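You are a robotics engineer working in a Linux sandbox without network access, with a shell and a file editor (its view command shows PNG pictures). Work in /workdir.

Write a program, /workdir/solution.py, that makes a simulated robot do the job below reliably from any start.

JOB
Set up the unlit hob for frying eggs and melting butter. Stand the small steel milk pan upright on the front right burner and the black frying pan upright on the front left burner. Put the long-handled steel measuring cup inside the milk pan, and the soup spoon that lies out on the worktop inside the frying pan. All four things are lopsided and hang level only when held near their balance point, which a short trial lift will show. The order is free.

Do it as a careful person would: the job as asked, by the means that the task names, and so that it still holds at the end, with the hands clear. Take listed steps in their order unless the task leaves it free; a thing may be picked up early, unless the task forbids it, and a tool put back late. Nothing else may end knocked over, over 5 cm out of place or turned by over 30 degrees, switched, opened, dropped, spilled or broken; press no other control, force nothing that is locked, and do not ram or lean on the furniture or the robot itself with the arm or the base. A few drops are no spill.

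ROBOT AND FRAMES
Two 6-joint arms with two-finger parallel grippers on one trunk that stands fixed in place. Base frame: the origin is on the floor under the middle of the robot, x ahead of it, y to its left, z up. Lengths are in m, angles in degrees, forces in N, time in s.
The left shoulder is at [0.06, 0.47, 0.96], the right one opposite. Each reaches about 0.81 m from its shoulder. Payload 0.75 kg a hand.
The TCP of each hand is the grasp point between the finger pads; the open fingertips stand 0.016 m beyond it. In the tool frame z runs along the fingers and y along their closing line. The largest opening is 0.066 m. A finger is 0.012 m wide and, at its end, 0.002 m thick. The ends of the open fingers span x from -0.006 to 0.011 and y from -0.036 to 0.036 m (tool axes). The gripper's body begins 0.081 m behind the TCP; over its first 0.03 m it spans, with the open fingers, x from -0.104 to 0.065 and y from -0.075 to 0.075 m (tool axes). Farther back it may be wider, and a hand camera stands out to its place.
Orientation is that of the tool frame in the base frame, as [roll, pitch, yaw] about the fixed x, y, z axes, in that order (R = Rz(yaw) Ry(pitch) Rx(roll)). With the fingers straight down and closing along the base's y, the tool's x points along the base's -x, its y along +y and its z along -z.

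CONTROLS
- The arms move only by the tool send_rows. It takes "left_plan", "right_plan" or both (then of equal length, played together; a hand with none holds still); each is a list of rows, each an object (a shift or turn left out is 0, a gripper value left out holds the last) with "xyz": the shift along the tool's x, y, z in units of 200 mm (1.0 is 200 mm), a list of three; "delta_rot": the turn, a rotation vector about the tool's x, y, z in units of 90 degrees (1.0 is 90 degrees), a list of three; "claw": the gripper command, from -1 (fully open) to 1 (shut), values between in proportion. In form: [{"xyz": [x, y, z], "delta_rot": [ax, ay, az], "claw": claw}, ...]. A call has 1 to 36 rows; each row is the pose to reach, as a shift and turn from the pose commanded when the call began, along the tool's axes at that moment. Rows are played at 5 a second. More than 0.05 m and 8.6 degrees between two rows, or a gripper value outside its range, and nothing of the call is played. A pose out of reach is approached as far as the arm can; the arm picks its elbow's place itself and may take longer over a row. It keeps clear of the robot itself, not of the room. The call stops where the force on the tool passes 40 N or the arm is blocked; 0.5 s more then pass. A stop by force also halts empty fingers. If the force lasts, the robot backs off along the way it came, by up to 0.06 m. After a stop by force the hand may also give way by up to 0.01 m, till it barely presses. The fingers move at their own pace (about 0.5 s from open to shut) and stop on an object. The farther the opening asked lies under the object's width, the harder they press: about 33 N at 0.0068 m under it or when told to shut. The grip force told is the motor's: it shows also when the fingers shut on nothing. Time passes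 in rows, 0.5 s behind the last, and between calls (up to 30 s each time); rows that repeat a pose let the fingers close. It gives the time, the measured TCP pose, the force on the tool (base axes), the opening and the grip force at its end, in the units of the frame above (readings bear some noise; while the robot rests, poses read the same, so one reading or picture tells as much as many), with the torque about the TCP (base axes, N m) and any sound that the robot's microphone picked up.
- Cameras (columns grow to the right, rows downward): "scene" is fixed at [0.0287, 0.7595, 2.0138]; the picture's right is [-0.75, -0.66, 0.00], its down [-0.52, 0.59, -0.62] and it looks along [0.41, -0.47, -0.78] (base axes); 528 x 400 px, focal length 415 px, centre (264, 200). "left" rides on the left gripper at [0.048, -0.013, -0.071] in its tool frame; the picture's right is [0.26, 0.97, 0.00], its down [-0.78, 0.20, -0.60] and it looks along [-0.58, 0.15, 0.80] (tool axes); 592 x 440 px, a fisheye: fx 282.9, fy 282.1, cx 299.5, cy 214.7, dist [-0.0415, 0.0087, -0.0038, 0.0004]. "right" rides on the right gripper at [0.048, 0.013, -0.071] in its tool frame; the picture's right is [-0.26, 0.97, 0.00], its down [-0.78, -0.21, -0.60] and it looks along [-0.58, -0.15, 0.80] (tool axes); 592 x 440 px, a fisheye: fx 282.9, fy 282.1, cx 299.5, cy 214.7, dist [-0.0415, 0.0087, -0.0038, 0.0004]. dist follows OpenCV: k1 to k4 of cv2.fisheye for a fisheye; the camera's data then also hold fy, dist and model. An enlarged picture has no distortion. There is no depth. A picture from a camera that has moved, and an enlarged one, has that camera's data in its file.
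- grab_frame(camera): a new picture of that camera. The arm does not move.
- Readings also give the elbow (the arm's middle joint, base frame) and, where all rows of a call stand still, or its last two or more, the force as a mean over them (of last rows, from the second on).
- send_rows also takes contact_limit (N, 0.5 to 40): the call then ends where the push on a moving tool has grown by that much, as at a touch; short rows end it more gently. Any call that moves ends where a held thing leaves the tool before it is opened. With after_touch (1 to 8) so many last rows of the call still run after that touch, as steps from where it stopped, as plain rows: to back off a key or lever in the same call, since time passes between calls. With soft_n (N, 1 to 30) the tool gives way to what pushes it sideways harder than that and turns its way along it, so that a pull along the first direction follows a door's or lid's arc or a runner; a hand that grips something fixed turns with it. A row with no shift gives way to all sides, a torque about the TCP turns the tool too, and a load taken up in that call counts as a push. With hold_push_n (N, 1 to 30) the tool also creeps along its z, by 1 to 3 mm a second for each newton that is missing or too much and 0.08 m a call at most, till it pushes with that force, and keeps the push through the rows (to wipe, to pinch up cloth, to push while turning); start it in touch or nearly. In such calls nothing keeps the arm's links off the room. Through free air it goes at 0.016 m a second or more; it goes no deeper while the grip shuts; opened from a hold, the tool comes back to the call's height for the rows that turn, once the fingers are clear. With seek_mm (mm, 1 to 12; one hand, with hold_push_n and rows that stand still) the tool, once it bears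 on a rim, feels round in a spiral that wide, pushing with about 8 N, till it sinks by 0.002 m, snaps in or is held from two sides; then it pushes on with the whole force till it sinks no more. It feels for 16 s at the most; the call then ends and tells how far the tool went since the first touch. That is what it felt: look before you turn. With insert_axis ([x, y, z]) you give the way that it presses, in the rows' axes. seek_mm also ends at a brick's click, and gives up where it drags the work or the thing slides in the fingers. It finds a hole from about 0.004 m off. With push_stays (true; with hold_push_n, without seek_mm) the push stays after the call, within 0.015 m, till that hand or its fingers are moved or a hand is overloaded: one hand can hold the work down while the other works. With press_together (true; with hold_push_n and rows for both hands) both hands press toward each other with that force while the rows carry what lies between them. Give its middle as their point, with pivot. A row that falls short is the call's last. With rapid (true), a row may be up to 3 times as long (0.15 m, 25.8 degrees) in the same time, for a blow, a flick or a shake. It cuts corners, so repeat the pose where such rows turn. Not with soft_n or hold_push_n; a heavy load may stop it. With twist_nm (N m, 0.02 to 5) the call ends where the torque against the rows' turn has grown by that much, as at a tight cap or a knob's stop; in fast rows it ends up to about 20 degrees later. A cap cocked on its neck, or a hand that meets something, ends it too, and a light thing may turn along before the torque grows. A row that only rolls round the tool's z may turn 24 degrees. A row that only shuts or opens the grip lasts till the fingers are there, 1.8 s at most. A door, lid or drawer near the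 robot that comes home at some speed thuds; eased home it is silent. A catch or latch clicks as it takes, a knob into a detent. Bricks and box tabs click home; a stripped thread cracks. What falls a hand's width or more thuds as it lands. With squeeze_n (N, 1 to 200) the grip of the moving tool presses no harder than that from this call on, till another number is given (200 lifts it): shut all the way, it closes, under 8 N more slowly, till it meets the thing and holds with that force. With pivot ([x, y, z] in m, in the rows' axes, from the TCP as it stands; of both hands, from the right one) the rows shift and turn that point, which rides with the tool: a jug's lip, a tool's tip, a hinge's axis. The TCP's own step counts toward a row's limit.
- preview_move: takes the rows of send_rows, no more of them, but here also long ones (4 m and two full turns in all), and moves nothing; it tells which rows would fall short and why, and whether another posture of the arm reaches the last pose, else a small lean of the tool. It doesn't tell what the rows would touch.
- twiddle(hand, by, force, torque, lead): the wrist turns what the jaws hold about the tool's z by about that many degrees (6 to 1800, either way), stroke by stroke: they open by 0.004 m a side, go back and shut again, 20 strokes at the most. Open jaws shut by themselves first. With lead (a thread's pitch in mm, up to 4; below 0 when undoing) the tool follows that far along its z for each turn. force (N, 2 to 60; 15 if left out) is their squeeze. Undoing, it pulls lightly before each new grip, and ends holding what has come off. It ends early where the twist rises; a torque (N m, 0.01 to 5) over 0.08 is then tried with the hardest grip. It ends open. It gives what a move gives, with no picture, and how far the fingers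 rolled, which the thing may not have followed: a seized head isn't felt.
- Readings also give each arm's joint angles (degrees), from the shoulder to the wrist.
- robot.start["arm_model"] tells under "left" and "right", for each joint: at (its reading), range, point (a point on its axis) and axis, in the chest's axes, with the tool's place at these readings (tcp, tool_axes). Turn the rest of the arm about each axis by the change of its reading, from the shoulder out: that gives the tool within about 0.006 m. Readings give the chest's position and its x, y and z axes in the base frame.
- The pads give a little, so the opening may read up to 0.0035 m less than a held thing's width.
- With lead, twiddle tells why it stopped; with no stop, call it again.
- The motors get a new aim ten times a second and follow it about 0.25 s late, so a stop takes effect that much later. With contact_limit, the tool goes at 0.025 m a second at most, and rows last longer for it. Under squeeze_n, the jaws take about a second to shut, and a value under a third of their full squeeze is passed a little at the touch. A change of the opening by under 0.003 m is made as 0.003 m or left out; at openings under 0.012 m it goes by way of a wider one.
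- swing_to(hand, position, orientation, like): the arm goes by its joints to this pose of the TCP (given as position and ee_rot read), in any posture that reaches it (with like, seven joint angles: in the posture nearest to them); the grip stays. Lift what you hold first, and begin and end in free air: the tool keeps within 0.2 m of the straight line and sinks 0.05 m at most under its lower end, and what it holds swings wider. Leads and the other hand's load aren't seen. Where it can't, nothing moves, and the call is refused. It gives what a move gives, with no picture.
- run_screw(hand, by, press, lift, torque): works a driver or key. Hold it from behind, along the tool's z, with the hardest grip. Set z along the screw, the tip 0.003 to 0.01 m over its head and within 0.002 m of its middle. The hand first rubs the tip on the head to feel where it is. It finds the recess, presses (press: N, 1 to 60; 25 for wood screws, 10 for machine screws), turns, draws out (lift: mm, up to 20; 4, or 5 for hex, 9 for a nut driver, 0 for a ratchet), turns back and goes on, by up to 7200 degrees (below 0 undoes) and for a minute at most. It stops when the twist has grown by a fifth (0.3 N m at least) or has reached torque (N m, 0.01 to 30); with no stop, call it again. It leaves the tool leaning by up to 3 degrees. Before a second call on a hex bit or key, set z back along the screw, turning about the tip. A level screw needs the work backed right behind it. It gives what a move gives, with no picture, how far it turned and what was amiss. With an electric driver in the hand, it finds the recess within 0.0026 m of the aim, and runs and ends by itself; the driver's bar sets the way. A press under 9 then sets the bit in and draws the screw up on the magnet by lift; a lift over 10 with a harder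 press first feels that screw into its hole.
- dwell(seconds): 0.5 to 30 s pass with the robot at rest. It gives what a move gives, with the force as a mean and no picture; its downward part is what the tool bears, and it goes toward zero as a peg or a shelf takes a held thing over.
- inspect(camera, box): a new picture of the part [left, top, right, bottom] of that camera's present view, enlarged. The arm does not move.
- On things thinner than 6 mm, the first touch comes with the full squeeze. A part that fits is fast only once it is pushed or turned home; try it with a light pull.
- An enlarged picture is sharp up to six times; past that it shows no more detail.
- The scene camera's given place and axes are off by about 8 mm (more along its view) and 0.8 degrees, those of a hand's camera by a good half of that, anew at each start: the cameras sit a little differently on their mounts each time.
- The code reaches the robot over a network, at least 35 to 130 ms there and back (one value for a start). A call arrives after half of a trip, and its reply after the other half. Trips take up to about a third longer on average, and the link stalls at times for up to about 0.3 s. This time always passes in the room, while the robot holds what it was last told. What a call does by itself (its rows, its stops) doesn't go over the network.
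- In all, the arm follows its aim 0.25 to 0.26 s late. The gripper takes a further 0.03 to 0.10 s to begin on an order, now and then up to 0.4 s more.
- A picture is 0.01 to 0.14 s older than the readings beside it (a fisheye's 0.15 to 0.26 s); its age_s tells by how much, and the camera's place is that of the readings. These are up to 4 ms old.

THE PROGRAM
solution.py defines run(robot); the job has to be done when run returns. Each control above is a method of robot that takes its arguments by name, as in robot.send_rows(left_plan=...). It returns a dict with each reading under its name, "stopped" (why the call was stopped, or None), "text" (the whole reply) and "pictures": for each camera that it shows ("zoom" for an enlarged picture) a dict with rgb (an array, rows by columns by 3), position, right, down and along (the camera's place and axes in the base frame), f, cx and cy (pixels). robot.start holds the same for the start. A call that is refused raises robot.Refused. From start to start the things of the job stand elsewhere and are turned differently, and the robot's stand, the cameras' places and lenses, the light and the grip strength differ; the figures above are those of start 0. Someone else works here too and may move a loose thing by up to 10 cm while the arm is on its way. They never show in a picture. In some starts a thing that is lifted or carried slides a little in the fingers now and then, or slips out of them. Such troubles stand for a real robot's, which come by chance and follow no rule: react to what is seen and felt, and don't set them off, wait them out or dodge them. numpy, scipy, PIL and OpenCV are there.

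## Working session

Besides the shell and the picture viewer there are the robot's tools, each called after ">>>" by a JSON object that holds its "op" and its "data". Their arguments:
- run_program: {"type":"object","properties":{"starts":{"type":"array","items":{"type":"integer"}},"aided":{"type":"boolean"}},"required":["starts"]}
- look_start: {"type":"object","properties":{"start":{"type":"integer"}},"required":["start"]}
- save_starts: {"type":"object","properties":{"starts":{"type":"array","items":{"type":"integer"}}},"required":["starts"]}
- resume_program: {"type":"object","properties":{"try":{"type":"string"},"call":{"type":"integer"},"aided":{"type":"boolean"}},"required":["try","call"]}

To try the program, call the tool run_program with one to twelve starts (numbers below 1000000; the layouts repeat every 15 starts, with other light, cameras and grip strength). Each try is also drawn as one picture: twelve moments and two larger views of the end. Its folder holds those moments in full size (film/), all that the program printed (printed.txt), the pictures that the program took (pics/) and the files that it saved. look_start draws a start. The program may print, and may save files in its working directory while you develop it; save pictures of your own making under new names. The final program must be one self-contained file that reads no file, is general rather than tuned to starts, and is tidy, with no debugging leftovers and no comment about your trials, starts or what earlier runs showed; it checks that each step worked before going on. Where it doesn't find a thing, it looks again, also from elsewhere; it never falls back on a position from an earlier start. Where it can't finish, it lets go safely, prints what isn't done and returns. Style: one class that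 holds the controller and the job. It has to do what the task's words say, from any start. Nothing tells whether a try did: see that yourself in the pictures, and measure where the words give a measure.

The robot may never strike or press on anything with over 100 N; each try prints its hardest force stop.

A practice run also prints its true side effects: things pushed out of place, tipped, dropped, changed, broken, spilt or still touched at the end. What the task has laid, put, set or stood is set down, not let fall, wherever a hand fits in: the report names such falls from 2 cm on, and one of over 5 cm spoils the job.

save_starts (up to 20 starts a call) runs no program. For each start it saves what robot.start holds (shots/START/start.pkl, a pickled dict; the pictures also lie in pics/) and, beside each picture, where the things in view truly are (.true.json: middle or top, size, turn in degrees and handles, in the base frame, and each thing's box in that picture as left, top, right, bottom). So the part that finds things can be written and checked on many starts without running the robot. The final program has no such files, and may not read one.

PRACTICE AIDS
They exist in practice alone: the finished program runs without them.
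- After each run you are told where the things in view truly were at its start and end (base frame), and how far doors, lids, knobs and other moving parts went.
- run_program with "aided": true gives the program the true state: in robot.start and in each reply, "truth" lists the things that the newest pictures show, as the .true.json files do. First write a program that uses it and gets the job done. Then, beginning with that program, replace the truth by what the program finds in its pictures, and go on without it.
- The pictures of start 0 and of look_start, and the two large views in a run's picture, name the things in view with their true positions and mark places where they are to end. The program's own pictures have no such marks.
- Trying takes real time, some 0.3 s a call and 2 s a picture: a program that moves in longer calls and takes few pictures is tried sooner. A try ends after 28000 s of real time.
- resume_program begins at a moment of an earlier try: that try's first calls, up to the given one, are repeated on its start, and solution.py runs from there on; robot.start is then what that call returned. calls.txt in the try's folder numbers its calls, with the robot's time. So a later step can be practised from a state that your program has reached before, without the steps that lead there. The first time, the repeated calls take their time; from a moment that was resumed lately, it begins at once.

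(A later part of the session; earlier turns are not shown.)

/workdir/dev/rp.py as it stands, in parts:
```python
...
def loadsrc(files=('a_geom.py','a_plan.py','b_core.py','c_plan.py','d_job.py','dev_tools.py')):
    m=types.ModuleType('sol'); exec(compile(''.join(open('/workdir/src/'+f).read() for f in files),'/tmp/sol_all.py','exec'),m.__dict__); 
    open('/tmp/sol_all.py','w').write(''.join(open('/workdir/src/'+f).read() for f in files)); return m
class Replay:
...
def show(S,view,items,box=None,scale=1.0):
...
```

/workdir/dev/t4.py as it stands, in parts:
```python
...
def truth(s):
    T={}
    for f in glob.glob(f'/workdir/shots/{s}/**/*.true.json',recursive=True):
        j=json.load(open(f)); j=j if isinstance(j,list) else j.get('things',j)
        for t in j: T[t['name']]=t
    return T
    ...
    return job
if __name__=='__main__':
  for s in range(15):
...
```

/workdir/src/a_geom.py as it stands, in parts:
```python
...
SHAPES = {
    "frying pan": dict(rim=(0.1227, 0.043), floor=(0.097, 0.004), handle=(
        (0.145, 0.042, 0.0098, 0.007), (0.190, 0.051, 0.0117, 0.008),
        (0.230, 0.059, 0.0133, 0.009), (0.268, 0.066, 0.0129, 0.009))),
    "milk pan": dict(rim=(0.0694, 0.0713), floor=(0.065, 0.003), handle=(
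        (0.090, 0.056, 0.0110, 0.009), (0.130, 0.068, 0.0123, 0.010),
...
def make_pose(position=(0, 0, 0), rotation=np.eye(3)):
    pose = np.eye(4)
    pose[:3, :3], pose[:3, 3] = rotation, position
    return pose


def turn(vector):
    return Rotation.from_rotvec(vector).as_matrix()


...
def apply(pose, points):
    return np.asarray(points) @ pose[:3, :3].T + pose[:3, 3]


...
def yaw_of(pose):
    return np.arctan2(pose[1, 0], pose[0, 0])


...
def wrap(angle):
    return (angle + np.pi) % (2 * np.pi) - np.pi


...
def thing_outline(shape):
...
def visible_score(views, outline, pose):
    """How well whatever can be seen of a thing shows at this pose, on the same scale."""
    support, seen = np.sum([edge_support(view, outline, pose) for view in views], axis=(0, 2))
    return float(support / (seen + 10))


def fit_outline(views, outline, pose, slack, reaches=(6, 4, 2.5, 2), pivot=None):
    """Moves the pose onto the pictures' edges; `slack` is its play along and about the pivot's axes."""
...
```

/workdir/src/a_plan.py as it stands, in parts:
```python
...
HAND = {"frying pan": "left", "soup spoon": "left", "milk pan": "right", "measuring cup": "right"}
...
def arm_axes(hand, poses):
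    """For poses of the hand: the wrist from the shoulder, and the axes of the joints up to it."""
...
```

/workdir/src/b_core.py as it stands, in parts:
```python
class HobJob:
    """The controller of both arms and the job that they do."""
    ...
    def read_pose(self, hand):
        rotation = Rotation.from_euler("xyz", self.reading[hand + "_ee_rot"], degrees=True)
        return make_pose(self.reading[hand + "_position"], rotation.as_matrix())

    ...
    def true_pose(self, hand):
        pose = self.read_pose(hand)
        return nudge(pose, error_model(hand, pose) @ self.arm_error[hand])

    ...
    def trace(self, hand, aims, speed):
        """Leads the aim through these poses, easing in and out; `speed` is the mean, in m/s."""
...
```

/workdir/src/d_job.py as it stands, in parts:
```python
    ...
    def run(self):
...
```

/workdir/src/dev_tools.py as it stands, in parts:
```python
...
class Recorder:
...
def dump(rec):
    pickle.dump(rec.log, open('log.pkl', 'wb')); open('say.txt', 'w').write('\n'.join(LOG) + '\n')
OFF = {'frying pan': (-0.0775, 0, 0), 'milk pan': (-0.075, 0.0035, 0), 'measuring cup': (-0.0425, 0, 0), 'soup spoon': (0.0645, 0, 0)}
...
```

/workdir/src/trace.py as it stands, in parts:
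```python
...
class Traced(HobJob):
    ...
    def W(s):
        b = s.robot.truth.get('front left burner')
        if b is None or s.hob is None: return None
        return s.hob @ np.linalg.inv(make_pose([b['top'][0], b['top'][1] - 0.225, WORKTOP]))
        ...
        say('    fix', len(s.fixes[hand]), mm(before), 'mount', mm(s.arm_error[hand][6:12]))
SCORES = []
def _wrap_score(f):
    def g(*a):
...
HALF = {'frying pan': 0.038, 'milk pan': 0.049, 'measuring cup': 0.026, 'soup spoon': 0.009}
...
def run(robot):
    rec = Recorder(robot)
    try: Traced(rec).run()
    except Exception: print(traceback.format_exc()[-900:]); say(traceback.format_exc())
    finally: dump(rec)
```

```bash
cd /workdir; grep -v "play\|grip " runs/006_start2/say.txt | cut -c1-190 | head -120
```

```text
    fix 1 [15.4 -3.0 -5.3 | -1.7 2.9 -1.8] mount [-2.1 0.5 -0.9 | 0.1 0.1 0.1]
    fix 2 [-0.5 -13.7 2.2 | 0.6 -0.1 0.7] mount [-4.5 -0.4 3.8 | -0.2 0.5 0.1]
    fix 3 [-5.2 -0.7 -0.7 | 0.4 0.4 1.7] mount [-7.3 -2.9 5.7 | 0.0 0.6 0.1]
    fix 4 [-0.9 3.6 -2.8 | 0.8 -0.2 -0.0] mount [-6.8 -1.1 5.3 | 0.0 0.5 0.1]
  < search frying pan ok [0.63, 0.34] #22 err [0.9, -0.8, -0.0] yaw -0.8 tilt 0.0/0 truth [0.55, 0.547, 0.948, 90.0, 0.91, 0.986] cpu 4.2
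  < search soup spoon ok [0.67, 0.4] #22 err [-0.1, -0.4, 0.0] yaw 0.2 tilt 0.0/0 truth [0.351, 0.702, 0.919, -72.0, 0.91, 0.928] cpu 3.6
 > try_to_place frying pan
PLAN frying pan r 0.112 az   35 tilt 33 yaw   89>  90 cost 1.28 strain 0.00 room 0.010 0.010 h 0.02
 > reach frying pan
  < track frying pan ok [0.69] #27 err [-0.5, 0.6, 0.0] yaw 0.2 tilt 0.0/0 truth [0.55, 0.547, 0.948, 90.0, 0.91, 0.986] cpu 0.1
  < track frying pan ok [0.68] #30 err [-0.2, 0.1, 0.0] yaw 0.3 tilt 0.0/0 truth [0.55, 0.547, 0.948, 90.0, 0.91, 0.986] cpu 0.1
  < track frying pan ok [0.64] #33 err [0.1, 0.3, 0.0] yaw 0.0 tilt 0.0/0 truth [0.55, 0.547, 0.948, 90.0, 0.91, 0.986] cpu 0.1
  < reach frying pan ok [] #34 err [0.1, 0.3, 0.0] yaw 0.0 tilt 0.0/0 truth [0.55, 0.547, 0.948, 90.0, 0.91, 0.986] cpu 0.4
 > lift frying pan
  < refit_held frying pan ok [0.48] #39 err [0.4, 1.8, 0.2] yaw -1.4 tilt 4.1/5 truth [0.547, 0.546, 0.96, 91.0, 0.906, 1.015] cpu 0.1
  < lift frying pan ok [] #39 err [0.4, 1.8, 0.2] yaw -1.4 tilt 4.1/5 truth [0.547, 0.546, 0.96, 91.0, 0.906, 1.015] cpu 0.1
 > carry frying pan
  < refit_held frying pan ok [0.51] #42 err [2.5, 0.0, -1.7] yaw -1.7 tilt 2.6/3 truth [0.577, 0.266, 1.03, 91.0, 0.98, 1.081] cpu 0.1
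  < carry frying pan ok [] #42 err [2.5, 0.0, -1.7] yaw -1.7 tilt 2.6/3 truth [0.577, 0.266, 1.03, 91.0, 0.98, 1.081] cpu 0.2
 > set_down frying pan
  < set_down frying pan ok [] #53 err [-1.5, -1.0, 32.3] yaw -3.7 tilt 2.6/6 truth [0.581, 0.267, 0.996, 93.0, 0.932, 1.06] cpu 0.0
  < track frying pan ok [0.65] #57 err [-4.1, 1.5, 5.3] yaw 0.4 tilt 1.5/0 truth [0.583, 0.266, 0.995, 93.0, 0.957, 1.033] cpu 0.1
  < try_to_place frying pan ok [] #57 err [-4.1, 1.5, 5.3] yaw 0.4 tilt 1.5/0 truth [0.583, 0.266, 0.995, 93.0, 0.957, 1.033] cpu 0.9
 > try_to_place soup spoon
PLAN soup spoon r 0.050 az    0 tilt 35 yaw  108> 153 cost 0.72 strain 0.37 room 0.016 0.014 h 0.06
 > reach soup spoon
  < track soup spoon ok [0.64] #63 err [-1.8, -1.6, 0.0] yaw -0.0 tilt 0.0/0 truth [0.351, 0.702, 0.919, -72.0, 0.91, 0.928] cpu 0.1
  < track soup spoon ok [0.58] #69 err [-1.5, -1.6, 0.0] yaw 0.2 tilt 0.0/0 truth [0.351, 0.702, 0.919, -72.0, 0.91, 0.928] cpu 0.1
  < track soup spoon ok [0.52] #73 err [-1.2, -1.7, 0.0] yaw 0.2 tilt 0.0/0 truth [0.351, 0.702, 0.919, -72.0, 0.91, 0.928] cpu 0.1
  < reach soup spoon ok [] #74 err [-1.2, -1.7, 0.0] yaw 0.2 tilt 0.0/0 truth [0.351, 0.702, 0.919, -72.0, 0.91, 0.928] cpu 0.4
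 > lift soup spoon
  < refit_held soup spoon ok [0.56] #78 err [-0.7, 0.6, -4.7] yaw -1.8 tilt 11.8/4 truth [0.349, 0.699, 0.939, -71.0, 0.927, 0.95] cpu 0.1
  < lift soup spoon ok [] #78 err [-0.7, 0.6, -4.7] yaw -1.8 tilt 11.8/4 truth [0.349, 0.699, 0.939, -71.0, 0.927, 0.95] cpu 0.1
 > carry soup spoon
  < refit_held soup spoon ok [0.59] #82 err [3.4, 5.5, -6.2] yaw -4.1 tilt 4.3/14 truth [0.581, 0.188, 1.043, -24.0, 1.012, 1.074] cpu 0.1
  < carry soup spoon ok [] #82 err [3.4, 5.5, -6.2] yaw -4.1 tilt 4.3/14 truth [0.581, 0.188, 1.043, -24.0, 1.012, 1.074] cpu 0.2
 > set_down soup spoon
  < set_down soup spoon ok [] #99 err [6.4, 7.5, 65.8] yaw -4.1 tilt 4.3/3 truth [0.578, 0.186, 0.971, -24.0, 0.96, 0.981] cpu 0.0
  < track soup spoon ok [0.71] #103 err [5.4, 2.1, -1.9] yaw -1.4 tilt 4.1/4 truth [0.578, 0.186, 0.971, -24.0, 0.96, 0.981] cpu 0.1
  < try_to_place soup spoon ok [] #103 err [5.4, 2.1, -1.9] yaw -1.4 tilt 4.1/4 truth [0.578, 0.186, 0.971, -24.0, 0.96, 0.981] cpu 1.0
    fix 1 [11.0 -2.1 0.6 | -2.2 0.1 0.4] mount [-1.5 0.0 -1.5 | 0.1 0.0 -0.0]
    fix 2 [5.6 5.1 0.7 | 1.1 0.0 -0.8] mount [-2.6 -0.6 -0.8 | -0.3 -0.8 0.0]
    fix 3 [-8.4 -0.0 3.3 | -0.8 -0.1 -2.1] mount [-6.8 4.2 -3.0 | -0.5 -0.4 0.0]
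    fix 4 [0.2 -9.9 0.9 | -0.2 0.7 0.8] mount [-7.1 3.9 -2.4 | -0.5 -0.4 -0.0]
    fix 5 [-3.5 0.9 -0.5 | -0.0 -0.3 -0.4] mount [-7.2 2.1 -1.5 | -0.6 -0.4 0.0]
  < search milk pan ok [0.52, 0.36] #115 err [0.1, -0.1, -0.0] yaw 0.7 tilt 0.0/0 truth [0.506, -0.51, 0.959, -5.0, 0.91, 1.008] cpu 3.9
  < search measuring cup ok [0.59, 0.41] #115 err [-0.1, 1.5, 0.0] yaw 0.3 tilt 0.0/0 truth [0.468, -0.691, 0.936, -145.0, 0.91, 0.962] cpu 3.8
 > try_to_place milk pan
PLAN milk pan r 0.067 az  -50 tilt 15 yaw   -4> -90 cost 0.86 strain 0.34 room 0.014 0.014 h 0.02
 > reach milk pan
  < track milk pan FAIL [0.13] #120 err [64.2, 20.7, -0.0] yaw -0.3 tilt 0.0/0 truth [0.442, -0.531, 0.959, -4.0, 0.91, 1.008] cpu 0.1
  < reach milk pan FAIL [] #120 err [64.2, 20.7, -0.0] yaw -0.3 tilt 0.0/0 truth [0.442, -0.531, 0.959, -4.0, 0.91, 1.008] cpu 0.2
  < try_to_place milk pan FAIL [] #122 err [64.2, 20.7, -0.0] yaw -0.3 tilt 0.0/0 truth [0.442, -0.531, 0.959, -4.0, 0.91, 1.008] cpu 0.6
 > look_for milk pan
    fix 6 [-1.3 -3.3 0.3 | 0.0 -0.2 0.1] mount [-7.2 1.3 -1.5 | -0.6 -0.4 0.0]
    fix 7 [1.9 -1.5 -0.0 | 0.1 0.0 -0.9] mount [-7.1 0.3 -1.6 | -0.6 -0.4 0.0]
  < search milk pan ok [0.62, 0.24] #128 err [-0.4, 1.9, 0.0] yaw 0.1 tilt 0.0/0 truth [0.442, -0.531, 0.959, -4.0, 0.91, 1.008] cpu 2.0
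  < look_for milk pan ok [] #128 err [-0.4, 1.9, 0.0] yaw 0.1 tilt 0.0/0 truth [0.442, -0.531, 0.959, -4.0, 0.91, 1.008] cpu 3.0
 > try_to_place milk pan
PLAN milk pan r 0.067 az  -50 tilt 15 yaw   -4> -90 cost 0.87 strain 0.34 room 0.014 0.014 h 0.02
 > reach milk pan
  < track milk pan ok [0.49] #133 err [-0.6, 1.9, 0.0] yaw 0.5 tilt 0.0/0 truth [0.442, -0.531, 0.959, -4.0, 0.91, 1.008] cpu 0.1
  < track milk pan ok [0.5] #138 err [-0.7, 1.8, 0.0] yaw 0.3 tilt 0.0/0 truth [0.442, -0.531, 0.959, -4.0, 0.91, 1.008] cpu 0.1
  < track milk pan ok [0.56] #141 err [-0.2, 1.3, 0.0] yaw -0.2 tilt 0.0/0 truth [0.442, -0.531, 0.959, -4.0, 0.91, 1.008] cpu 0.1
  < reach milk pan ok [] #142 err [-0.2, 1.3, 0.0] yaw -0.2 tilt 0.0/0 truth [0.442, -0.531, 0.959, -4.0, 0.91, 1.008] cpu 0.5
 > lift milk pan
  < refit_held milk pan FAIL [0.23] #147 err [0.4, 0.5, -0.1] yaw -1.4 tilt 2.8/2 truth [0.438, -0.53, 0.981, 0.0, 0.927, 1.035] cpu 0.2
  < lift milk pan FAIL [] #147 err [0.4, 0.5, -0.1] yaw -1.4 tilt 2.8/2 truth [0.438, -0.53, 0.981, 0.0, 0.927, 1.035] cpu 0.2
  < try_to_place milk pan FAIL [] #149 err [6.4, 2.5, 21.9] yaw -0.4 tilt 2.8/0 truth [0.432, -0.532, 0.959, -1.0, 0.91, 1.008] cpu 1.1
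 > look_for milk pan
    fix 8 [-1.4 0.2 -1.1 | -0.4 -0.1 -0.2] mount [-6.8 -0.0 -1.0 | -0.7 -0.5 0.0]
    fix 9 [1.7 -1.0 -0.0 | 0.2 0.0 -0.6] mount [-6.9 -0.4 -1.4 | -0.7 -0.5 0.0]
  < search milk pan ok [0.63, 0.29] #155 err [0.1, 0.9, 0.0] yaw 0.6 tilt 0.0/0 truth [0.432, -0.532, 0.959, -1.0, 0.91, 1.008] cpu 2.1
  < look_for milk pan ok [] #155 err [0.1, 0.9, 0.0] yaw 0.6 tilt 0.0/0 truth [0.432, -0.532, 0.959, -1.0, 0.91, 1.008] cpu 3.1
 > try_to_place milk pan
PLAN milk pan r 0.067 az  -50 tilt 15 yaw   -1> -90 cost 0.87 strain 0.34 room 0.014 0.014 h 0.02
 > reach milk pan
  < track milk pan ok [0.45] #160 err [0.3, 0.0, -0.0] yaw 0.3 tilt 0.0/0 truth [0.432, -0.532, 0.959, -1.0, 0.91, 1.008] cpu 0.1
  < track milk pan ok [0.47] #163 err [0.1, 0.3, -0.0] yaw 0.2 tilt 0.0/0 truth [0.432, -0.532, 0.959, -1.0, 0.91, 1.008] cpu 0.1
  < track milk pan ok [0.49] #166 err [-0.0, 0.0, -0.0] yaw -0.2 tilt 0.0/0 truth [0.432, -0.532, 0.959, -1.0, 0.91, 1.008] cpu 0.1
  < reach milk pan ok [] #167 err [-0.0, 0.0, -0.0] yaw -0.2 tilt 0.0/0 truth [0.432, -0.532, 0.959, -1.0, 0.91, 1.008] cpu 0.5
 > lift milk pan
  < refit_held milk pan ok [0.26] #172 err [-1.1, 1.7, 0.5] yaw -0.2 tilt 2.1/2 truth [0.429, -0.531, 0.981, 3.0, 0.927, 1.035] cpu 0.1
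  < lift milk pan ok [] #172 err [-1.1, 1.7, 0.5] yaw -0.2 tilt 2.1/2 truth [0.429, -0.531, 0.981, 3.0, 0.927, 1.035] cpu 0.2
 > carry milk pan
  < refit_held milk pan FAIL [0.1] #175 err [-2.0, 3.7, 4.4] yaw 1.4 tilt 2.9/3 truth [0.58, -0.336, 1.026, -89.0, 0.967, 1.084] cpu 0.2
  < carry milk pan FAIL [] #175 err [-2.0, 3.7, 4.4] yaw 1.4 tilt 2.9/3 truth [0.58, -0.336, 1.026, -89.0, 0.967, 1.084] cpu 0.3
  < try_to_place milk pan FAIL [] #177 err [0.0, 0.6, 24.4] yaw 1.4 tilt 2.9/0 truth [0.578, -0.333, 1.006, -89.0, 0.957, 1.055] cpu 1.4
 > look_for milk pan
    fix 10 [1.3 -0.1 0.9 | 0.0 -0.2 -0.7] mount [-6.8 -0.8 -1.2 | -0.7 -0.5 0.0]
    fix 11 [2.1 1.2 -1.4 | -0.3 0.4 -0.7] mount [-7.0 -1.5 -0.9 | -0.7 -0.4 0.0]
  < search milk pan ok [0.3, 0.67] #183 err [-0.1, 0.9, 0.0] yaw 0.6 tilt 0.0/0 truth [0.578, -0.333, 1.006, -89.0, 0.957, 1.055] cpu 2.1
  < look_for milk pan ok [] #183 err [-0.1, 0.9, 0.0] yaw 0.6 tilt 0.0/0 truth [0.578, -0.333, 1.006, -89.0, 0.957, 1.055] cpu 3.0
 > try_to_place measuring cup
PLAN measuring cup r 0.105 az    0 tilt 35 yaw -145>-149 cost 1.43 strain 0.00 room 0.012 0.012 h 0.12
 > reach measuring cup
  < track measuring cup FAIL [0.23] #188 err [-0.1, 1.5, 0.0] yaw 0.3 tilt 0.0/0 truth [0.468, -0.691, 0.936, -145.0, 0.91, 0.962] cpu 0.1
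  < reach measuring cup FAIL [] #188 err [-0.1, 1.5, 0.0] yaw 0.3 tilt 0.0/0 truth [0.468, -0.691, 0.936, -145.0, 0.91, 0.962] cpu 0.2
  < try_to_place measuring cup FAIL [] #190 err [-0.1, 1.5, 0.0] yaw 0.3 tilt 0.0/0 truth [0.468, -0.691, 0.936, -145.0, 0.91, 0.962] cpu 1.7
 > look_for measuring cup
    fix 12 [-0.3 -0.8 0.4 | 0.1 -0.0 -0.1] mount [-7.3 -1.6 -1.0 | -0.7 -0.4 0.0]
    fix 13 [0.4 -0.6 -0.0 | 0.2 -0.3 -0.4] mount [-7.3 -1.7 -1.2 | -0.7 -0.5 0.0]
  < search measuring cup ok [0.74, 0.27] #196 err [-0.7, 0.6, 0.0] yaw -0.5 tilt 0.0/0 truth [0.468, -0.691, 0.936, -145.0, 0.91, 0.962] cpu 2.0
  < look_for measuring cup ok [] #196 err [-0.7, 0.6, 0.0] yaw -0.5 tilt 0.0/0 truth [0.468, -0.691, 0.936, -145.0, 0.91, 0.962] cpu 2.9
 > try_to_place measuring cup
PLAN measuring cup r 0.105 az    0 tilt 35 yaw -146>-149 cost 1.43 strain 0.00 room 0.012 0.012 h 0.12
 > reach measuring cup
  < track measuring cup FAIL [0.24] #201 err [-0.7, 0.6, 0.0] yaw -0.5 tilt 0.0/0 truth [0.468, -0.691, 0.936, -145.0, 0.91, 0.962] cpu 0.1
  < reach measuring cup FAIL [] #201 err [-0.7, 0.6, 0.0] yaw -0.5 tilt 0.0/0 truth [0.468, -0.691, 0.936, -145.0, 0.91, 0.962] cpu 0.2
  < try_to_place measuring cup FAIL [] #203 err [-0.7, 0.6, 0.0] yaw -0.5 tilt 0.0/0 truth [0.468, -0.691, 0.936, -145.0, 0.91, 0.962] cpu 1.7
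 > look_for measuring cup
    fix 14 [-0.3 -0.3 0.3 | 0.0 -0.1 0.2] mount [-7.4 -1.7 -1.3 | -0.7 -0.5 0.0]
    fix 15 [0.4 -1.0 -0.3 | 0.2 -0.2 -0.3] mount [-7.4 -1.8 -1.4 | -0.7 -0.5 0.0]
  < search measuring cup ok [0.74, 0.27] #209 err [-1.0, 0.5, 0.0] yaw -0.5 tilt 0.0/0 truth [0.468, -0.691, 0.936, -145.0, 0.91, 0.962] cpu 1.9
  < look_for measuring cup ok [] #209 err [-1.0, 0.5, 0.0] yaw -0.5 tilt 0.0/0 truth [0.468, -0.691, 0.936, -145.0, 0.91, 0.962] cpu 2.8
 > try_to_place measuring cup
PLAN measuring cup r 0.105 az    0 tilt 35 yaw -146>-149 cost 1.43 strain 0.00 room 0.012 0.012 h 0.12
 > reach measuring cup
  < track measuring cup FAIL [0.24] #214 err [-1.0, 0.5, 0.0] yaw -0.5 tilt 0.0/0 truth [0.468, -0.691, 0.936, -145.0, 0.91, 0.962] cpu 0.1
  < reach measuring cup FAIL [] #214 err [-1.0, 0.5, 0.0] yaw -0.5 tilt 0.0/0 truth [0.468, -0.691, 0.936, -145.0, 0.91, 0.962] cpu 0.2
```

View /workdir/runs/006_start2/film.png

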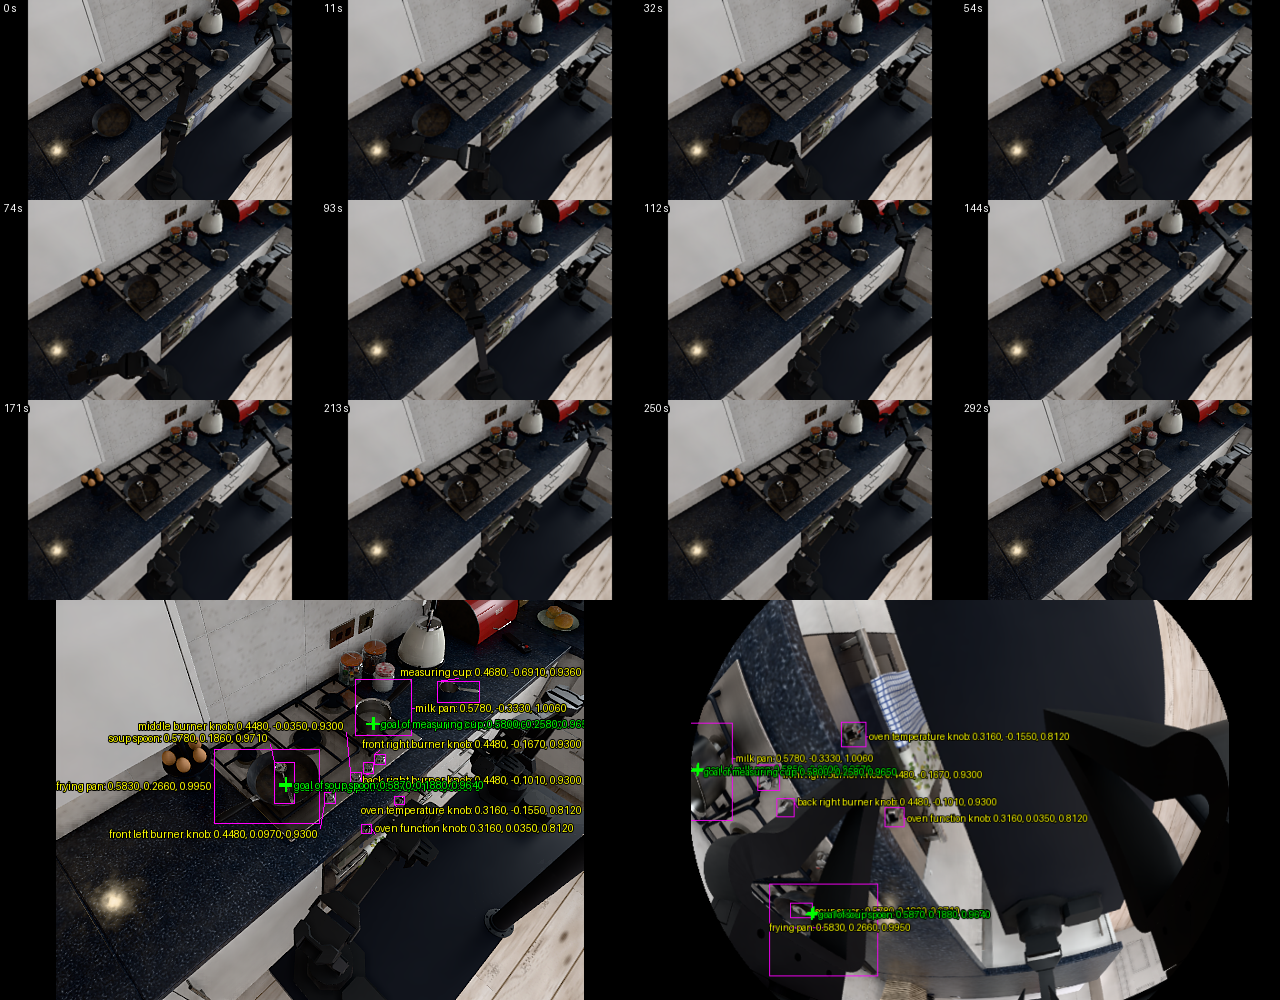

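```bash
cd /workdir; df -h . | tail -1; du -sh runs/006_start2; python3 - <<'E'
s=open('src/trace.py').read()
s=s.replace("SCORES = []\n",'''    def keep(s, kind, name, views, prior, extra=None):
        small = [SimpleNamespace(**{**vars(v), 'grey': v.grey.astype(np.float16), 'clear': v.clear > 0.5, 'edges': None}) for v in views]
        FITS.append(dict(kind=kind, name=name, views=small, prior=prior, n=len(s.robot.log) - 1, truth=s.robot.truth.get(name), W=s.W(), hand=s.true_pose(HAND[name]), things=dict(s.things), hob=s.hob, extra=extra))
    def glance(s, name):
        v = HobJob.glance(s, name); s.keep('held' if s.reading[HAND[name] + '_gripper_force'] > 5 else 'track', name, v, s.things[name]); return v
FITS = []
SCORES = []
''')
s=s.replace("    finally: dump(rec)","    finally: dump(rec); pickle.dump(FITS, open('fits.pkl', 'wb'))")
open('src/trace.py','w').write(s)
E
cd dev; cat > rerun.py <<'E'
from rp import *
import os
S=loadsrc(('a_geom.py','a_plan.py','b_core.py','c_plan.py','d_job.py','dev_tools.py','trace.py'))
r=Replay(sys.argv[1]); rec=S.Recorder(r)
try: S.Traced(rec).run()
except IndexError: print('ran out')
pickle.dump(S.FITS,open(f'/workdir/runs/{sys.argv[1]}/fits.pkl','wb'))
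E
python3 rerun.py 006_start2 >/dev/null
cat > fv.py <<'E'
from rp import *
import cv2,copy
def load(run):
    F=pickle.load(open(f'/workdir/runs/{run}/fits.pkl','rb'))
    for f in F:
        for v in f['views']: v.grey=v.grey.astype(np.float32); v.clear=v.clear.astype(np.float32)
    return F
if __name__=='__main__':
    S=loadsrc(); F=load(sys.argv[1]); ns=[int(a) for a in sys.argv[2].split(',')]; allv=len(sys.argv)>3
    ims=[]
    for f in F:
        if f['n'] in ns:
            o=S.thing_outline(S.SHAPES[f['name']])
            p=S.fit_outline(f['views'],o,f['prior'],S.HANGING,(14,8,4,2.5,2),f['hand']) if f['kind']=='held' else S.fit_outline(f['views'],o,f['prior'],S.RESTING,(10,6,3,2))
            for v in f['views'][:None if allv else 1]:
                im=show(S,v,[(o,p,(0,255,0))]); im=cv2.copyMakeBorder(im,0,440-im.shape[0],0,592-im.shape[1],0); cv2.putText(im,str(f['n']),(5,20),0,0.7,(0,0,255),2); ims.append(im)
    c=3 if len(ims)>4 else 2
    while len(ims)%c: ims.append(np.zeros_like(ims[0]))
    cv2.imwrite('/tmp/v.png',np.vstack([np.hstack(ims[i:i+c]) for i in range(0,len(ims),c)]))
E
python3 fv.py 006_start2 39,78,82,147,175,188
```

```text
/dev/vda        252G  1.8G   80G   3% /
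104M	runs/006_start2
```

View /tmp/v.png

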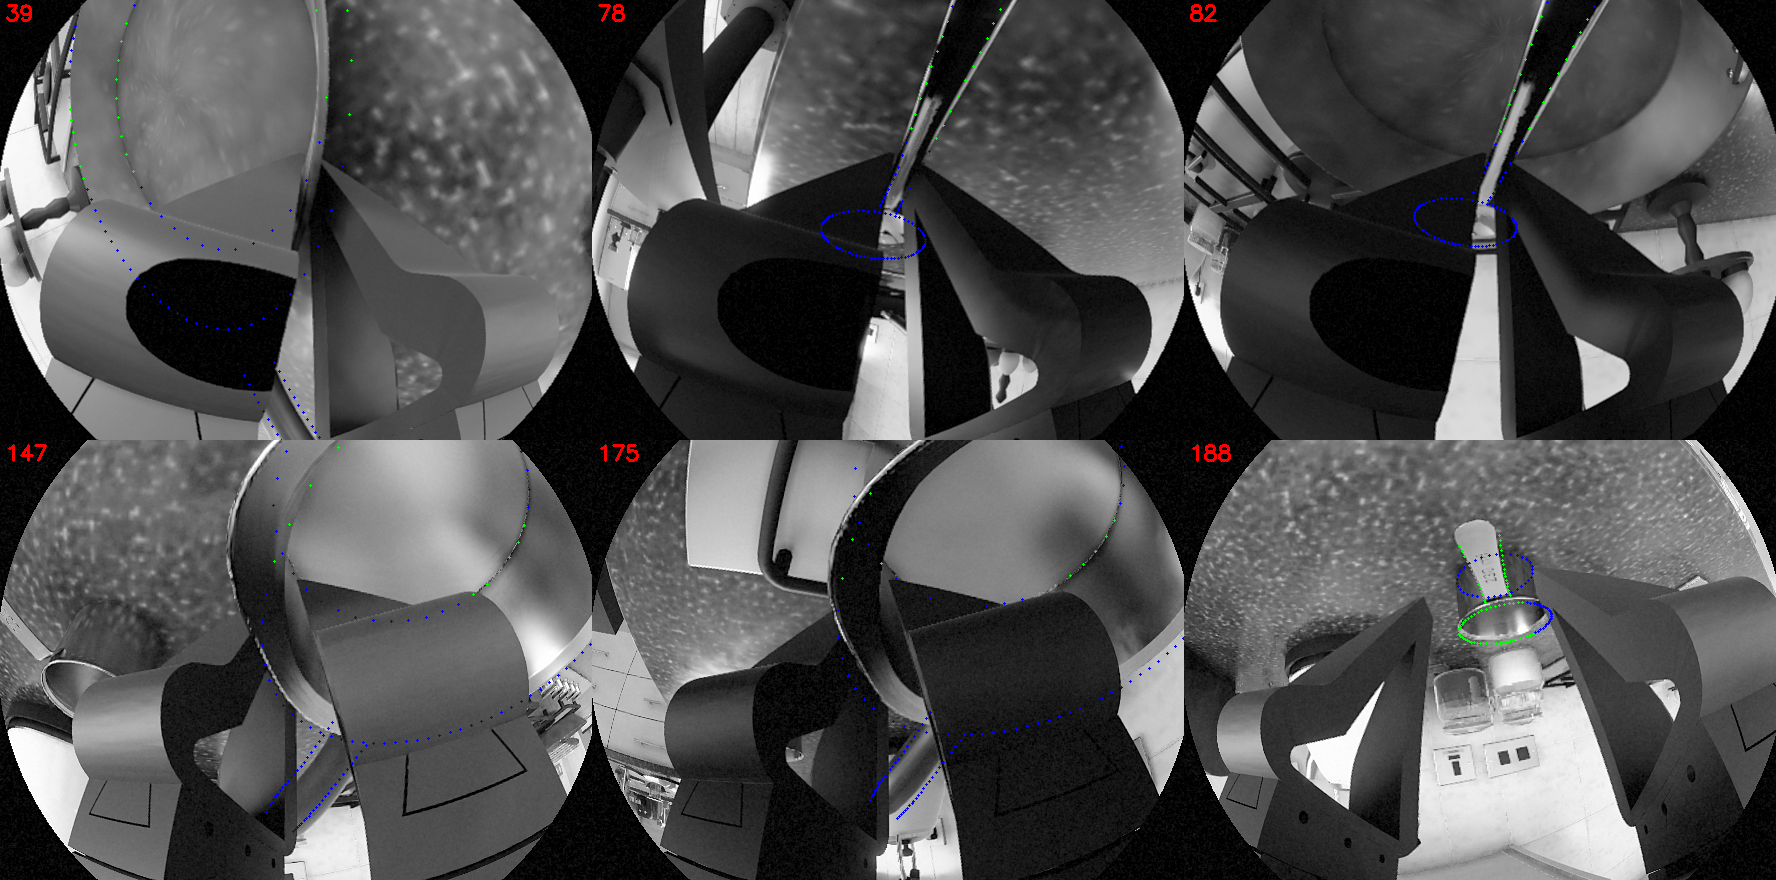

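```bash
cd /workdir/dev; cat > t7.py <<'E'
from fv import *
S=loadsrc(('a_geom.py','a_plan.py','b_core.py','c_plan.py','d_job.py','dev_tools.py','trace.py'))
def half(v):
    w=copy.copy(v); w.grey=cv2.resize(v.grey,None,fx=.5,fy=.5,interpolation=cv2.INTER_AREA); w.clear=cv2.resize(v.clear,None,fx=.5,fy=.5,interpolation=cv2.INTER_AREA); w.focal=v.focal/2; w.centre=(v.centre+.5)/2-.5; w.edges=None; return w
def err(f,p):
    t=f['truth']; n=f['name']; c=S.apply(p,np.r_[-np.array(S.OFF[n][:2])*(-1 if n=='soup spoon' else 1),S.HALF[n]])
    dy=np.degrees(S.wrap(S.yaw_of(np.linalg.inv(f['W'])@p)-np.radians(t['yaw']+(180 if n=='soup spoon' else 0))))
    return np.r_[1000*(c-S.apply(f['W'],t['centre'])),dy]
if __name__=='__main__':
  for f in load(sys.argv[1]):
    if f['kind']!='track': continue
    o=S.thing_outline(S.SHAPES[f['name']]); out=''
    for views,sl,re in ((f['views'],S.RESTING,(10,6,3,2)),(f['views'],(.01,.01,.002,1e-6,1e-6,.1),(10,6,3,2)),([half(f['views'][0])]+f['views'][1:],(.01,.01,.002,1e-6,1e-6,.1),(6,4,2.5,2))):
        p=S.fit_outline(views,o,f['prior'],sl,re)
        out+=' | %.2f %.2f %s'%(S.visible_score(views[:1],o,p),S.visible_score(views[1:],o,p) if len(views)>1 else 0,np.round(err(f,p)).astype(int))
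    print(f['n'],f['name'][:6],out)
E
python3 t7.py 006_start2; grep -A14 "> set_down" ../runs/006_start2/say.txt | cut -c1-170
```

```text
27 frying  | 0.69 0.66 [0 1 0 0] | 0.68 0.65 [-1  1  1  0] | 0.62 0.66 [-3  0  3  1]
30 frying  | 0.68 0.64 [0 0 0 0] | 0.67 0.64 [0 0 0 0] | 0.63 0.61 [-2  0  2  1]
33 frying  | 0.64 0.66 [0 0 0 0] | 0.63 0.66 [0 0 0 0] | 0.60 0.67 [ 1  0 -2  0]
57 frying  | 0.63 0.66 [ 2 -1  0  0] | 0.67 0.64 [-1  1  4  0] | 0.66 0.65 [0 1 2 0]
63 soup s  | 0.64 0.22 [-2 -2  0  0] | 0.64 0.42 [-3  1  2  0] | 0.63 0.44 [-3  0  2  0]
69 soup s  | 0.58 0.30 [-1 -2  0  0] | 0.62 0.41 [-2  0  2  0] | 0.60 0.43 [-2  0  3  0]
73 soup s  | 0.52 0.39 [-1 -2  0  0] | 0.52 0.39 [-1 -2  0  0] | 0.53 0.41 [-1 -2  0  0]
103 soup s  | 0.65 0.00 [ 2  3  3 -1] | 0.66 0.00 [ 9  0  1 -1] | 0.68 0.00 [ 3  3  3 -1]
120 milk p  | 0.13 0.01 [66 17  0 -3] | 0.12 0.01 [66 17  0 -3] | 0.13 -0.01 [64 16 -3 -2]
133 milk p  | 0.49 0.67 [-1  2  0  1] | 0.52 0.68 [-1  2  1  0] | 0.59 0.68 [-1  2  1  0]
138 milk p  | 0.50 0.67 [-1  2  0  0] | 0.53 0.66 [-1  2  1  0] | 0.55 0.65 [-1  2  1  0]
141 milk p  | 0.56 0.66 [0 1 0 0] | 0.56 0.65 [0 1 0 0] | 0.51 0.65 [0 1 0 0]
160 milk p  | 0.45 0.64 [0 0 0 0] | 0.45 0.65 [0 0 0 1] | 0.51 0.65 [ 0  0 -1  1]
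163 milk p  | 0.47 0.65 [0 0 0 0] | 0.48 0.65 [0 0 0 0] | 0.48 0.63 [0 0 0 0]
166 milk p  | 0.49 0.63 [0 0 0 0] | 0.49 0.62 [0 0 0 0] | 0.45 0.62 [0 0 0 0]
188 measur  | 0.23 0.71 [ 0  0  0 -1] | 0.41 0.71 [ 0 -1 -1 -1] | 0.48 0.71 [ 0 -1 -1 -1]
201 measur  | 0.24 0.70 [-1  1  0 -1] | 0.16 0.71 [-1  2  1 -1] | 0.30 0.71 [-1  1  1 -1]
214 measur  | 0.24 0.70 [-1  1  0 -1] | 0.22 0.70 [-1  1  0 -1] | 0.35 0.71 [-1  1  0 -1]
227 measur  | 0.22 0.71 [ 0  1  0 -1] | 0.21 0.71 [-1  1  0 -1] | 0.33 0.71 [ 0  1  0 -1]
 > set_down frying pan
      play 2 #43 t 44 at [0.526, 0.2779, 1.0119] lag [3.7 -1.1 13.0 | -1.4 -1.8 0.3] F [-4.8, 0.4, -1.1] open 0.0042 
      play 1 #44 t 45 at [0.5266, 0.2804, 1.0107] lag [2.1 -1.4 10.7 | -1.3 -1.5 0.2] F [1.4, -0.5, 2.5] open 0.0042 
      play 1 #45 t 46 at [0.5254, 0.2805, 1.0075] lag [1.8 -1.4 11.4 | -0.9 -1.2 0.4] F [-2.4, -1.3, -1.0] open 0.0042 
      play 1 #46 t 46 at [0.5247, 0.2811, 1.0011] lag [1.9 -1.9 10.1 | -0.7 -1.6 0.3] F [1.4, 0.5, 1.7] open 0.0042 
      play 1 #47 t 47 at [0.5252, 0.2814, 0.9959] lag [1.5 -2.5 11.3 | -0.9 -1.8 0.1] F [1.3, 0.5, 2.3] open 0.0042 
      play 1 #48 t 48 at [0.5257, 0.2809, 0.9929] lag [0.8 -2.4 10.3 | -0.8 -1.6 0.2] F [1.1, 1.7, 4.5] open 0.0039 
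      play 1 #49 t 49 at [0.5255, 0.2808, 0.9902] lag [0.6 -2.4 9.0 | -0.8 -1.3 0.2] F [4.1, -0.9, 2.8] open 0.0036 
      play 1 #50 t 49 at [0.5253, 0.2804, 0.9885] lag [0.5 -2.1 6.8 | -0.6 -1.2 0.2] F [5.9, -0.9, 7.7] open 0.0036 
      play 1 #51 t 50 at [0.5249, 0.2802, 0.9858] lag [0.7 -1.8 5.5 | -0.4 -1.1 0.1] F [4.6, 1.5, 8.9] open 0.0031 
      play 1 #52 t 51 at [0.5255, 0.2801, 0.9839] lag [0.1 -1.5 3.3 | -0.3 -0.7 -0.0] F [7.0, 0.9, 11.2] open 0.0029 
      play 1 #53 t 52 at [0.526, 0.2799, 0.9832] lag [-0.7 -1.0 -0.0 | -0.1 -0.2 -0.0] F [5.5, 1.5, 12.5] open 0.0029 
  < set_down frying pan ok [] #53 err [-1.5, -1.0, 32.3] yaw -3.7 tilt 2.6/6 truth [0.581, 0.267, 0.996, 93.0, 0.932, 1.06] cpu 0.0
      grip 0.028 #54 t 54 at [0.5259, 0.28, 0.9836] lag [-0.6 -1.1 -0.4 | -0.1 -0.2 -0.0] F [-2.2, 0.5, -1.5] open 0.0278
      play 7 #55 t 56 at [0.5019, 0.3098, 1.0269] lag [1.1 1.2 21.4 | -0.6 -2.6 0.2] F [0.2, -0.4, -8.5] open 0.0278 
--
 > set_down soup spoon
      play 2 #83 t 84 at [0.6052, 0.1745, 1.0301] lag [-2.6 2.6 31.9 | -2.0 -2.9 0.2] F [29.1, -18.0, 8.5] open 0.0049 
      play 2 #84 t 85 at [0.6037, 0.1766, 1.0486] lag [-2.9 3.5 31.9 | -1.9 -2.6 -0.2] F [24.3, -15.5, 7.3] open 0.0049 
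      play 1 #85 t 86 at [0.6027, 0.1782, 1.0489] lag [-2.5 3.2 34.9 | -2.1 -3.1 -0.1] F [-1.7, 0.6, -9.2] open 0.0049 
      play 1 #86 t 86 at [0.6035, 0.1778, 1.0538] lag [-3.0 3.5 32.9 | -1.8 -2.9 0.0] F [24.6, -14.7, 7.6] open 0.0049 
      play 4 #87 t 88 at [0.601, 0.1802, 1.0082] lag [-1.2 2.3 30.8 | -1.5 -2.7 0.3] F [24.2, -14.5, 4.6] open 0.0049 
      play 1 #88 t 88 at [0.6022, 0.1812, 1.0151] lag [-0.5 -0.5 22.3 | -1.4 -1.9 -0.1] F [-4.2, 3.1, -6.3] open 0.0049 
      play 1 #89 t 89 at [0.6015, 0.1795, 1.0151] lag [0.9 -1.4 14.8 | -0.8 -1.4 -0.1] F [-7.2, 4.0, -2.7] open 0.0049 
      play 1 #90 t 90 at [0.6026, 0.1794, 1.0139] lag [1.2 -2.4 8.6 | -0.5 -0.9 -0.2] F [-12.6, 8.1, -1.9] open 0.0049 
      play 1 #91 t 91 at [0.6041, 0.1785, 1.0111] lag [-0.1 -2.1 7.5 | -0.5 -0.9 -0.2] F [-7.8, 5.2, 0.8] open 0.0047 
      play 1 #92 t 92 at [0.6044, 0.1787, 1.0052] lag [-0.9 -2.3 9.4 | -0.5 -0.8 -0.2] F [7.5, -3.3, 6.2] open 0.0047 
      play 1 #93 t 92 at [0.6038, 0.1777, 1.0014] lag [-1.0 -1.5 9.2 | -0.5 -0.9 -0.2] F [7.4, -3.8, 5.9] open 0.0047 
      play 1 #94 t 93 at [0.6043, 0.1777, 0.9958] lag [-1.8 -1.2 10.7 | -0.4 -0.7 -0.2] F [13.8, -7.7, 7.4] open 0.0049 
      play 1 #95 t 94 at [0.6028, 0.1782, 0.9888] lag [-1.0 -1.4 13.8 | -0.7 -1.1 -0.1] F [13.6, -8.1, 7.1] open 0.0049 
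      play 1 #96 t 95 at [0.6037, 0.178, 0.9879] lag [-1.7 -1.2 10.7 | -0.6 -0.7 -0.1] F [17.2, -10.0, 10.4] open 0.0047 
```

```bash
cd /workdir/dev; cat > t8.py <<'E'
from rp import *
S=loadsrc(('a_geom.py','a_plan.py','b_core.py','c_plan.py','d_job.py','dev_tools.py','trace.py'))
def q(hand,p):
    w,ac,f,h=S.arm_axes(hand,p); d=np.linalg.norm(w); b=np.arccos(min(d/.606,1)); el=np.arcsin(w[2]/d)
    return np.degrees([np.arctan2(w[1],w[0]),el+b,-2*b,np.arctan2(np.cross(ac,h)@f,ac@h),-np.arccos(f@p[:3,2]),np.arctan2(np.cross(h,p[:3,1])@p[:3,2],h@p[:3,1])])
r=Replay(sys.argv[1]); a,b=int(sys.argv[2]),int(sys.argv[3]); job=S.HobJob(r); last={}
for i,(n,k,rep) in enumerate(r.log):
    if n not in('swing_to','send_rows'): continue
    job.reading=rep
    if n=='swing_to': h=k['hand']; job.aim[h]=S.make_pose(k['position'],S.Rotation.from_euler('xyz',k['orientation'],degrees=True).as_matrix())
    else:
        h='left' if 'left_plan' in k else 'right'; row=k[h+'_plan'][-1]
        job.aim[h]=job.aim[h]@S.make_pose(np.array(row.get('xyz',[0,0,0]))*.2,S.turn(np.array(row.get('delta_rot',[0,0,0]))*np.pi/2))
        if rep['stopped']: job.aim[h]=job.read_pose(h)
    qa,qr=q(h,job.aim[h]),q(h,job.read_pose(h))
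    if a<=i<=b and h in last: print(i,len(k.get(h+'_plan',[])),'daim',np.round(qa-last[h][0],1),'dread',np.round(qr-last[h][1],1),'lag',np.round(qa-qr,1))
    last[h]=qa,qr
E
python3 -c "
import numpy as np,runpy,sys
np.set_printoptions(linewidth=200,suppress=True); sys.argv=['t8.py','006_start2','58','101']; runpy.run_path('t8.py')"
```

```text
58 2 daim [0. 0. 0. 0. 0. 0.] dread [ 0.2  0.   0.1 -0.1 -0.   0.2] lag [ 0.1  1.8  1.   0.  -0.2 -0.3]
59 21 daim [ 67.5 -15.6  12.9   0.8 -43.9 164.9] dread [ 67.5 -13.7  13.1   1.  -43.8 164.2] lag [ 0.1  0.   0.7 -0.1 -0.3  0.4]
60 2 daim [-0.9 -1.3 -0.9  2.   2.   0.1] dread [-0.6 -1.2 -0.2  1.8  1.7  0.3] lag [-0.1 -0.1  0.1  0.  -0.   0.3]
61 1 daim [-0.2 -0.1 -0.5  0.1  0.3 -0.1] dread [-0.3 -0.3 -0.3  0.2  0.1 -0. ] lag [-0.   0.1 -0.2 -0.   0.2  0.2]
64 2 daim [-1.   0.9 -4.7 -0.2  3.9  0.6] dread [-1.   0.1 -4.7  0.1  4.   0.5] lag [-0.1  0.9 -0.1 -0.3  0.1  0.3]
65 1 daim [-0.1  0.7  0.  -0.2 -0.1  0.2] dread [-0.  -0.  -0.2 -0.2  0.   0.5] lag [-0.1  1.7  0.1 -0.3 -0.  -0. ]
66 1 daim [-0.   0.7  0.2 -0.  -0.1 -0.2] dread [-0.1  0.2  0.1 -0.  -0.1 -0. ] lag [-0.1  2.2  0.1 -0.3 -0.1 -0.2]
67 1 daim [ 0.   0.5  0.1  0.  -0.  -0.2] dread [-0.   0.5 -0.  -0.1  0.  -0.3] lag [ 0.   2.3  0.3 -0.2 -0.1 -0.1]
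70 3 daim [-2.   0.7 -5.9 -0.6  5.9  0.5] dread [-1.7  0.6 -5.2 -0.4  5.3  0.3] lag [-0.3  2.3 -0.5 -0.4  0.5  0.2]
71 1 daim [-0.2 -0.1 -0.5 -0.2  0.5  0.4] dread [-0.3  0.2 -0.7 -0.3  0.7  0.6] lag [-0.2  2.  -0.3 -0.3  0.3  0.1]
74 2 daim [-0.8 -0.4 -1.8 -0.2  2.   0.2] dread [-0.6  0.  -2.  -0.3  2.2  0.3] lag [-0.4  1.6 -0.  -0.2  0.1 -0. ]
75 4 daim [0. 0. 0. 0. 0. 0.] dread [-0.1  0.  -0.   0.   0.   0. ] lag [-0.3  1.6  0.  -0.2  0.1 -0. ]
76 4 daim [-0.   1.8  2.7  0.1 -4.  -2. ] dread [-0.   1.2  2.   0.  -3.8 -2.1] lag [-0.2  2.2  0.7 -0.1 -0.1  0.1]
79 36 daim [ -83.5  -23.5   58.3   33.9    9.8 -133.6] dread [ -83.4  -22.1   58.9   33.4    9.  -133.1] lag [-0.3  0.8  0.1  0.4  0.6 -0.5]
80 1 daim [-0.1 -0.4  0.7  0.1 -0.3 -0.1] dread [-0.1 -0.  -0.   0.1  0.4 -0.1] lag [-0.2  0.4  0.8  0.3 -0.1 -0.5]
83 2 daim [ 0.4  3.5 -7.5 -1.5  6.5 -2.6] dread [-0.   0.7 -6.1 -1.   5.5 -2.9] lag [ 0.1  3.2 -0.5 -0.2  0.8 -0.2]
84 2 daim [ 0.4  2.  -0.4 -0.7  0.5  0.6] dread [ 0.2  2.4 -1.2 -0.4  1.2 -0. ] lag [ 0.3  2.8  0.4 -0.5  0.1  0.4]
85 1 daim [ 0.2  0.2  0.3 -0.4 -0.4  0.7] dread [ 0.3  0.   0.1 -0.5 -0.6  0.9] lag [ 0.2  2.9  0.5 -0.3  0.3  0.2]
86 1 daim [-0.   0.1  0.2  0.1  0.1 -0.1] dread [ 0.   0.2  0.4 -0.   0.1  0.1] lag [ 0.2  2.9  0.3 -0.1  0.3  0.1]
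87 4 daim [ -0.1   2.3 -12.8   0.6  10.3  -1.3] dread [  0.1   2.5 -12.9   0.3  10.6  -0.9] lag [ 0.1  2.7  0.4  0.2 -0.  -0.3]
88 1 daim [-0.1 -0.9  1.2  0.1 -0.7  0.1] dread [-0.   0.1  1.   0.6 -0.8 -0.4] lag [ 0.   1.7  0.6 -0.3  0.   0.1]
89 1 daim [-0.1 -0.9  0.3 -0.4 -0.   0.3] dread [ 0.   0.1 -0.2 -0.7  0.3  0.4] lag [-0.1  0.7  1.1  0.  -0.2  0. ]
90 1 daim [-0.1 -1.   0.5  0.2 -0.3 -0. ] dread [-0.  -0.4  0.6  0.3 -0.4 -0. ] lag [-0.1  0.1  1.  -0.1 -0.2  0.1]
91 1 daim [-0.  -0.1 -0.6  0.1  0.7 -0.1] dread [-0.  -0.5  0.2  0.   0.2 -0. ] lag [-0.2  0.5  0.2 -0.   0.3 -0. ]
92 1 daim [-0.   0.1 -1.   0.1  0.8 -0.1] dread [ 0.   0.1 -1.3  0.1  1.3 -0.1] lag [-0.2  0.6  0.5 -0.  -0.2 -0. ]
93 1 daim [-0.1  0.1 -1.   0.1  0.8 -0.2] dread [-0.1 -0.1 -0.6  0.1  0.5 -0.2] lag [-0.2  0.8  0.  -0.   0.2 -0. ]
94 1 daim [ 0.   0.1 -1.   0.1  0.8 -0.1] dread [ 0.   0.  -1.2  0.1  1.3 -0.2] lag [-0.2  0.9  0.2 -0.1 -0.3  0.1]
95 1 daim [-0.   0.2 -1.   0.1  0.9 -0.1] dread [-0.  -0.1 -1.1  0.1  0.6 -0.1] lag [-0.1  1.1  0.3 -0.1 -0.1  0. ]
96 1 daim [ 0.  -0.  -0.7  0.   0.7 -0.1] dread [ 0.   0.1 -0.5  0.1  0.8 -0.1] lag [-0.1  1.   0.  -0.1 -0.1  0. ]
97 1 daim [-0.   0.  -0.8  0.1  0.8 -0.1] dread [ 0.   0.4 -0.8 -0.   0.9 -0. ] lag [-0.2  0.7 -0.  -0.  -0.3 -0.1]
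98 1 daim [-0.   0.  -0.8  0.1  0.8 -0.1] dread [-0.   0.1 -0.3  0.   0.4 -0.1] lag [-0.2  0.6 -0.5 -0.   0.2 -0.1]
99 1 daim [-0.   0.  -0.8  0.1  0.8 -0.1] dread [-0.   0.3 -0.6  0.1  0.7 -0.1] lag [-0.2  0.3 -0.7 -0.1  0.2 -0.1]
100 3 daim [0. 0. 0. 0. 0. 0.] dread [-0.   0.   0.1  0.1 -0.1  0.1] lag [-0.2  0.3 -0.8 -0.1  0.3 -0.2]
101 7 daim [-0.3  6.8  2.5 -0.3 -9.2  0.6] dread [-0.3  4.5  0.7 -0.3 -8.6  0.3] lag [-0.2  2.6  0.9 -0.1 -0.3  0.1]
```

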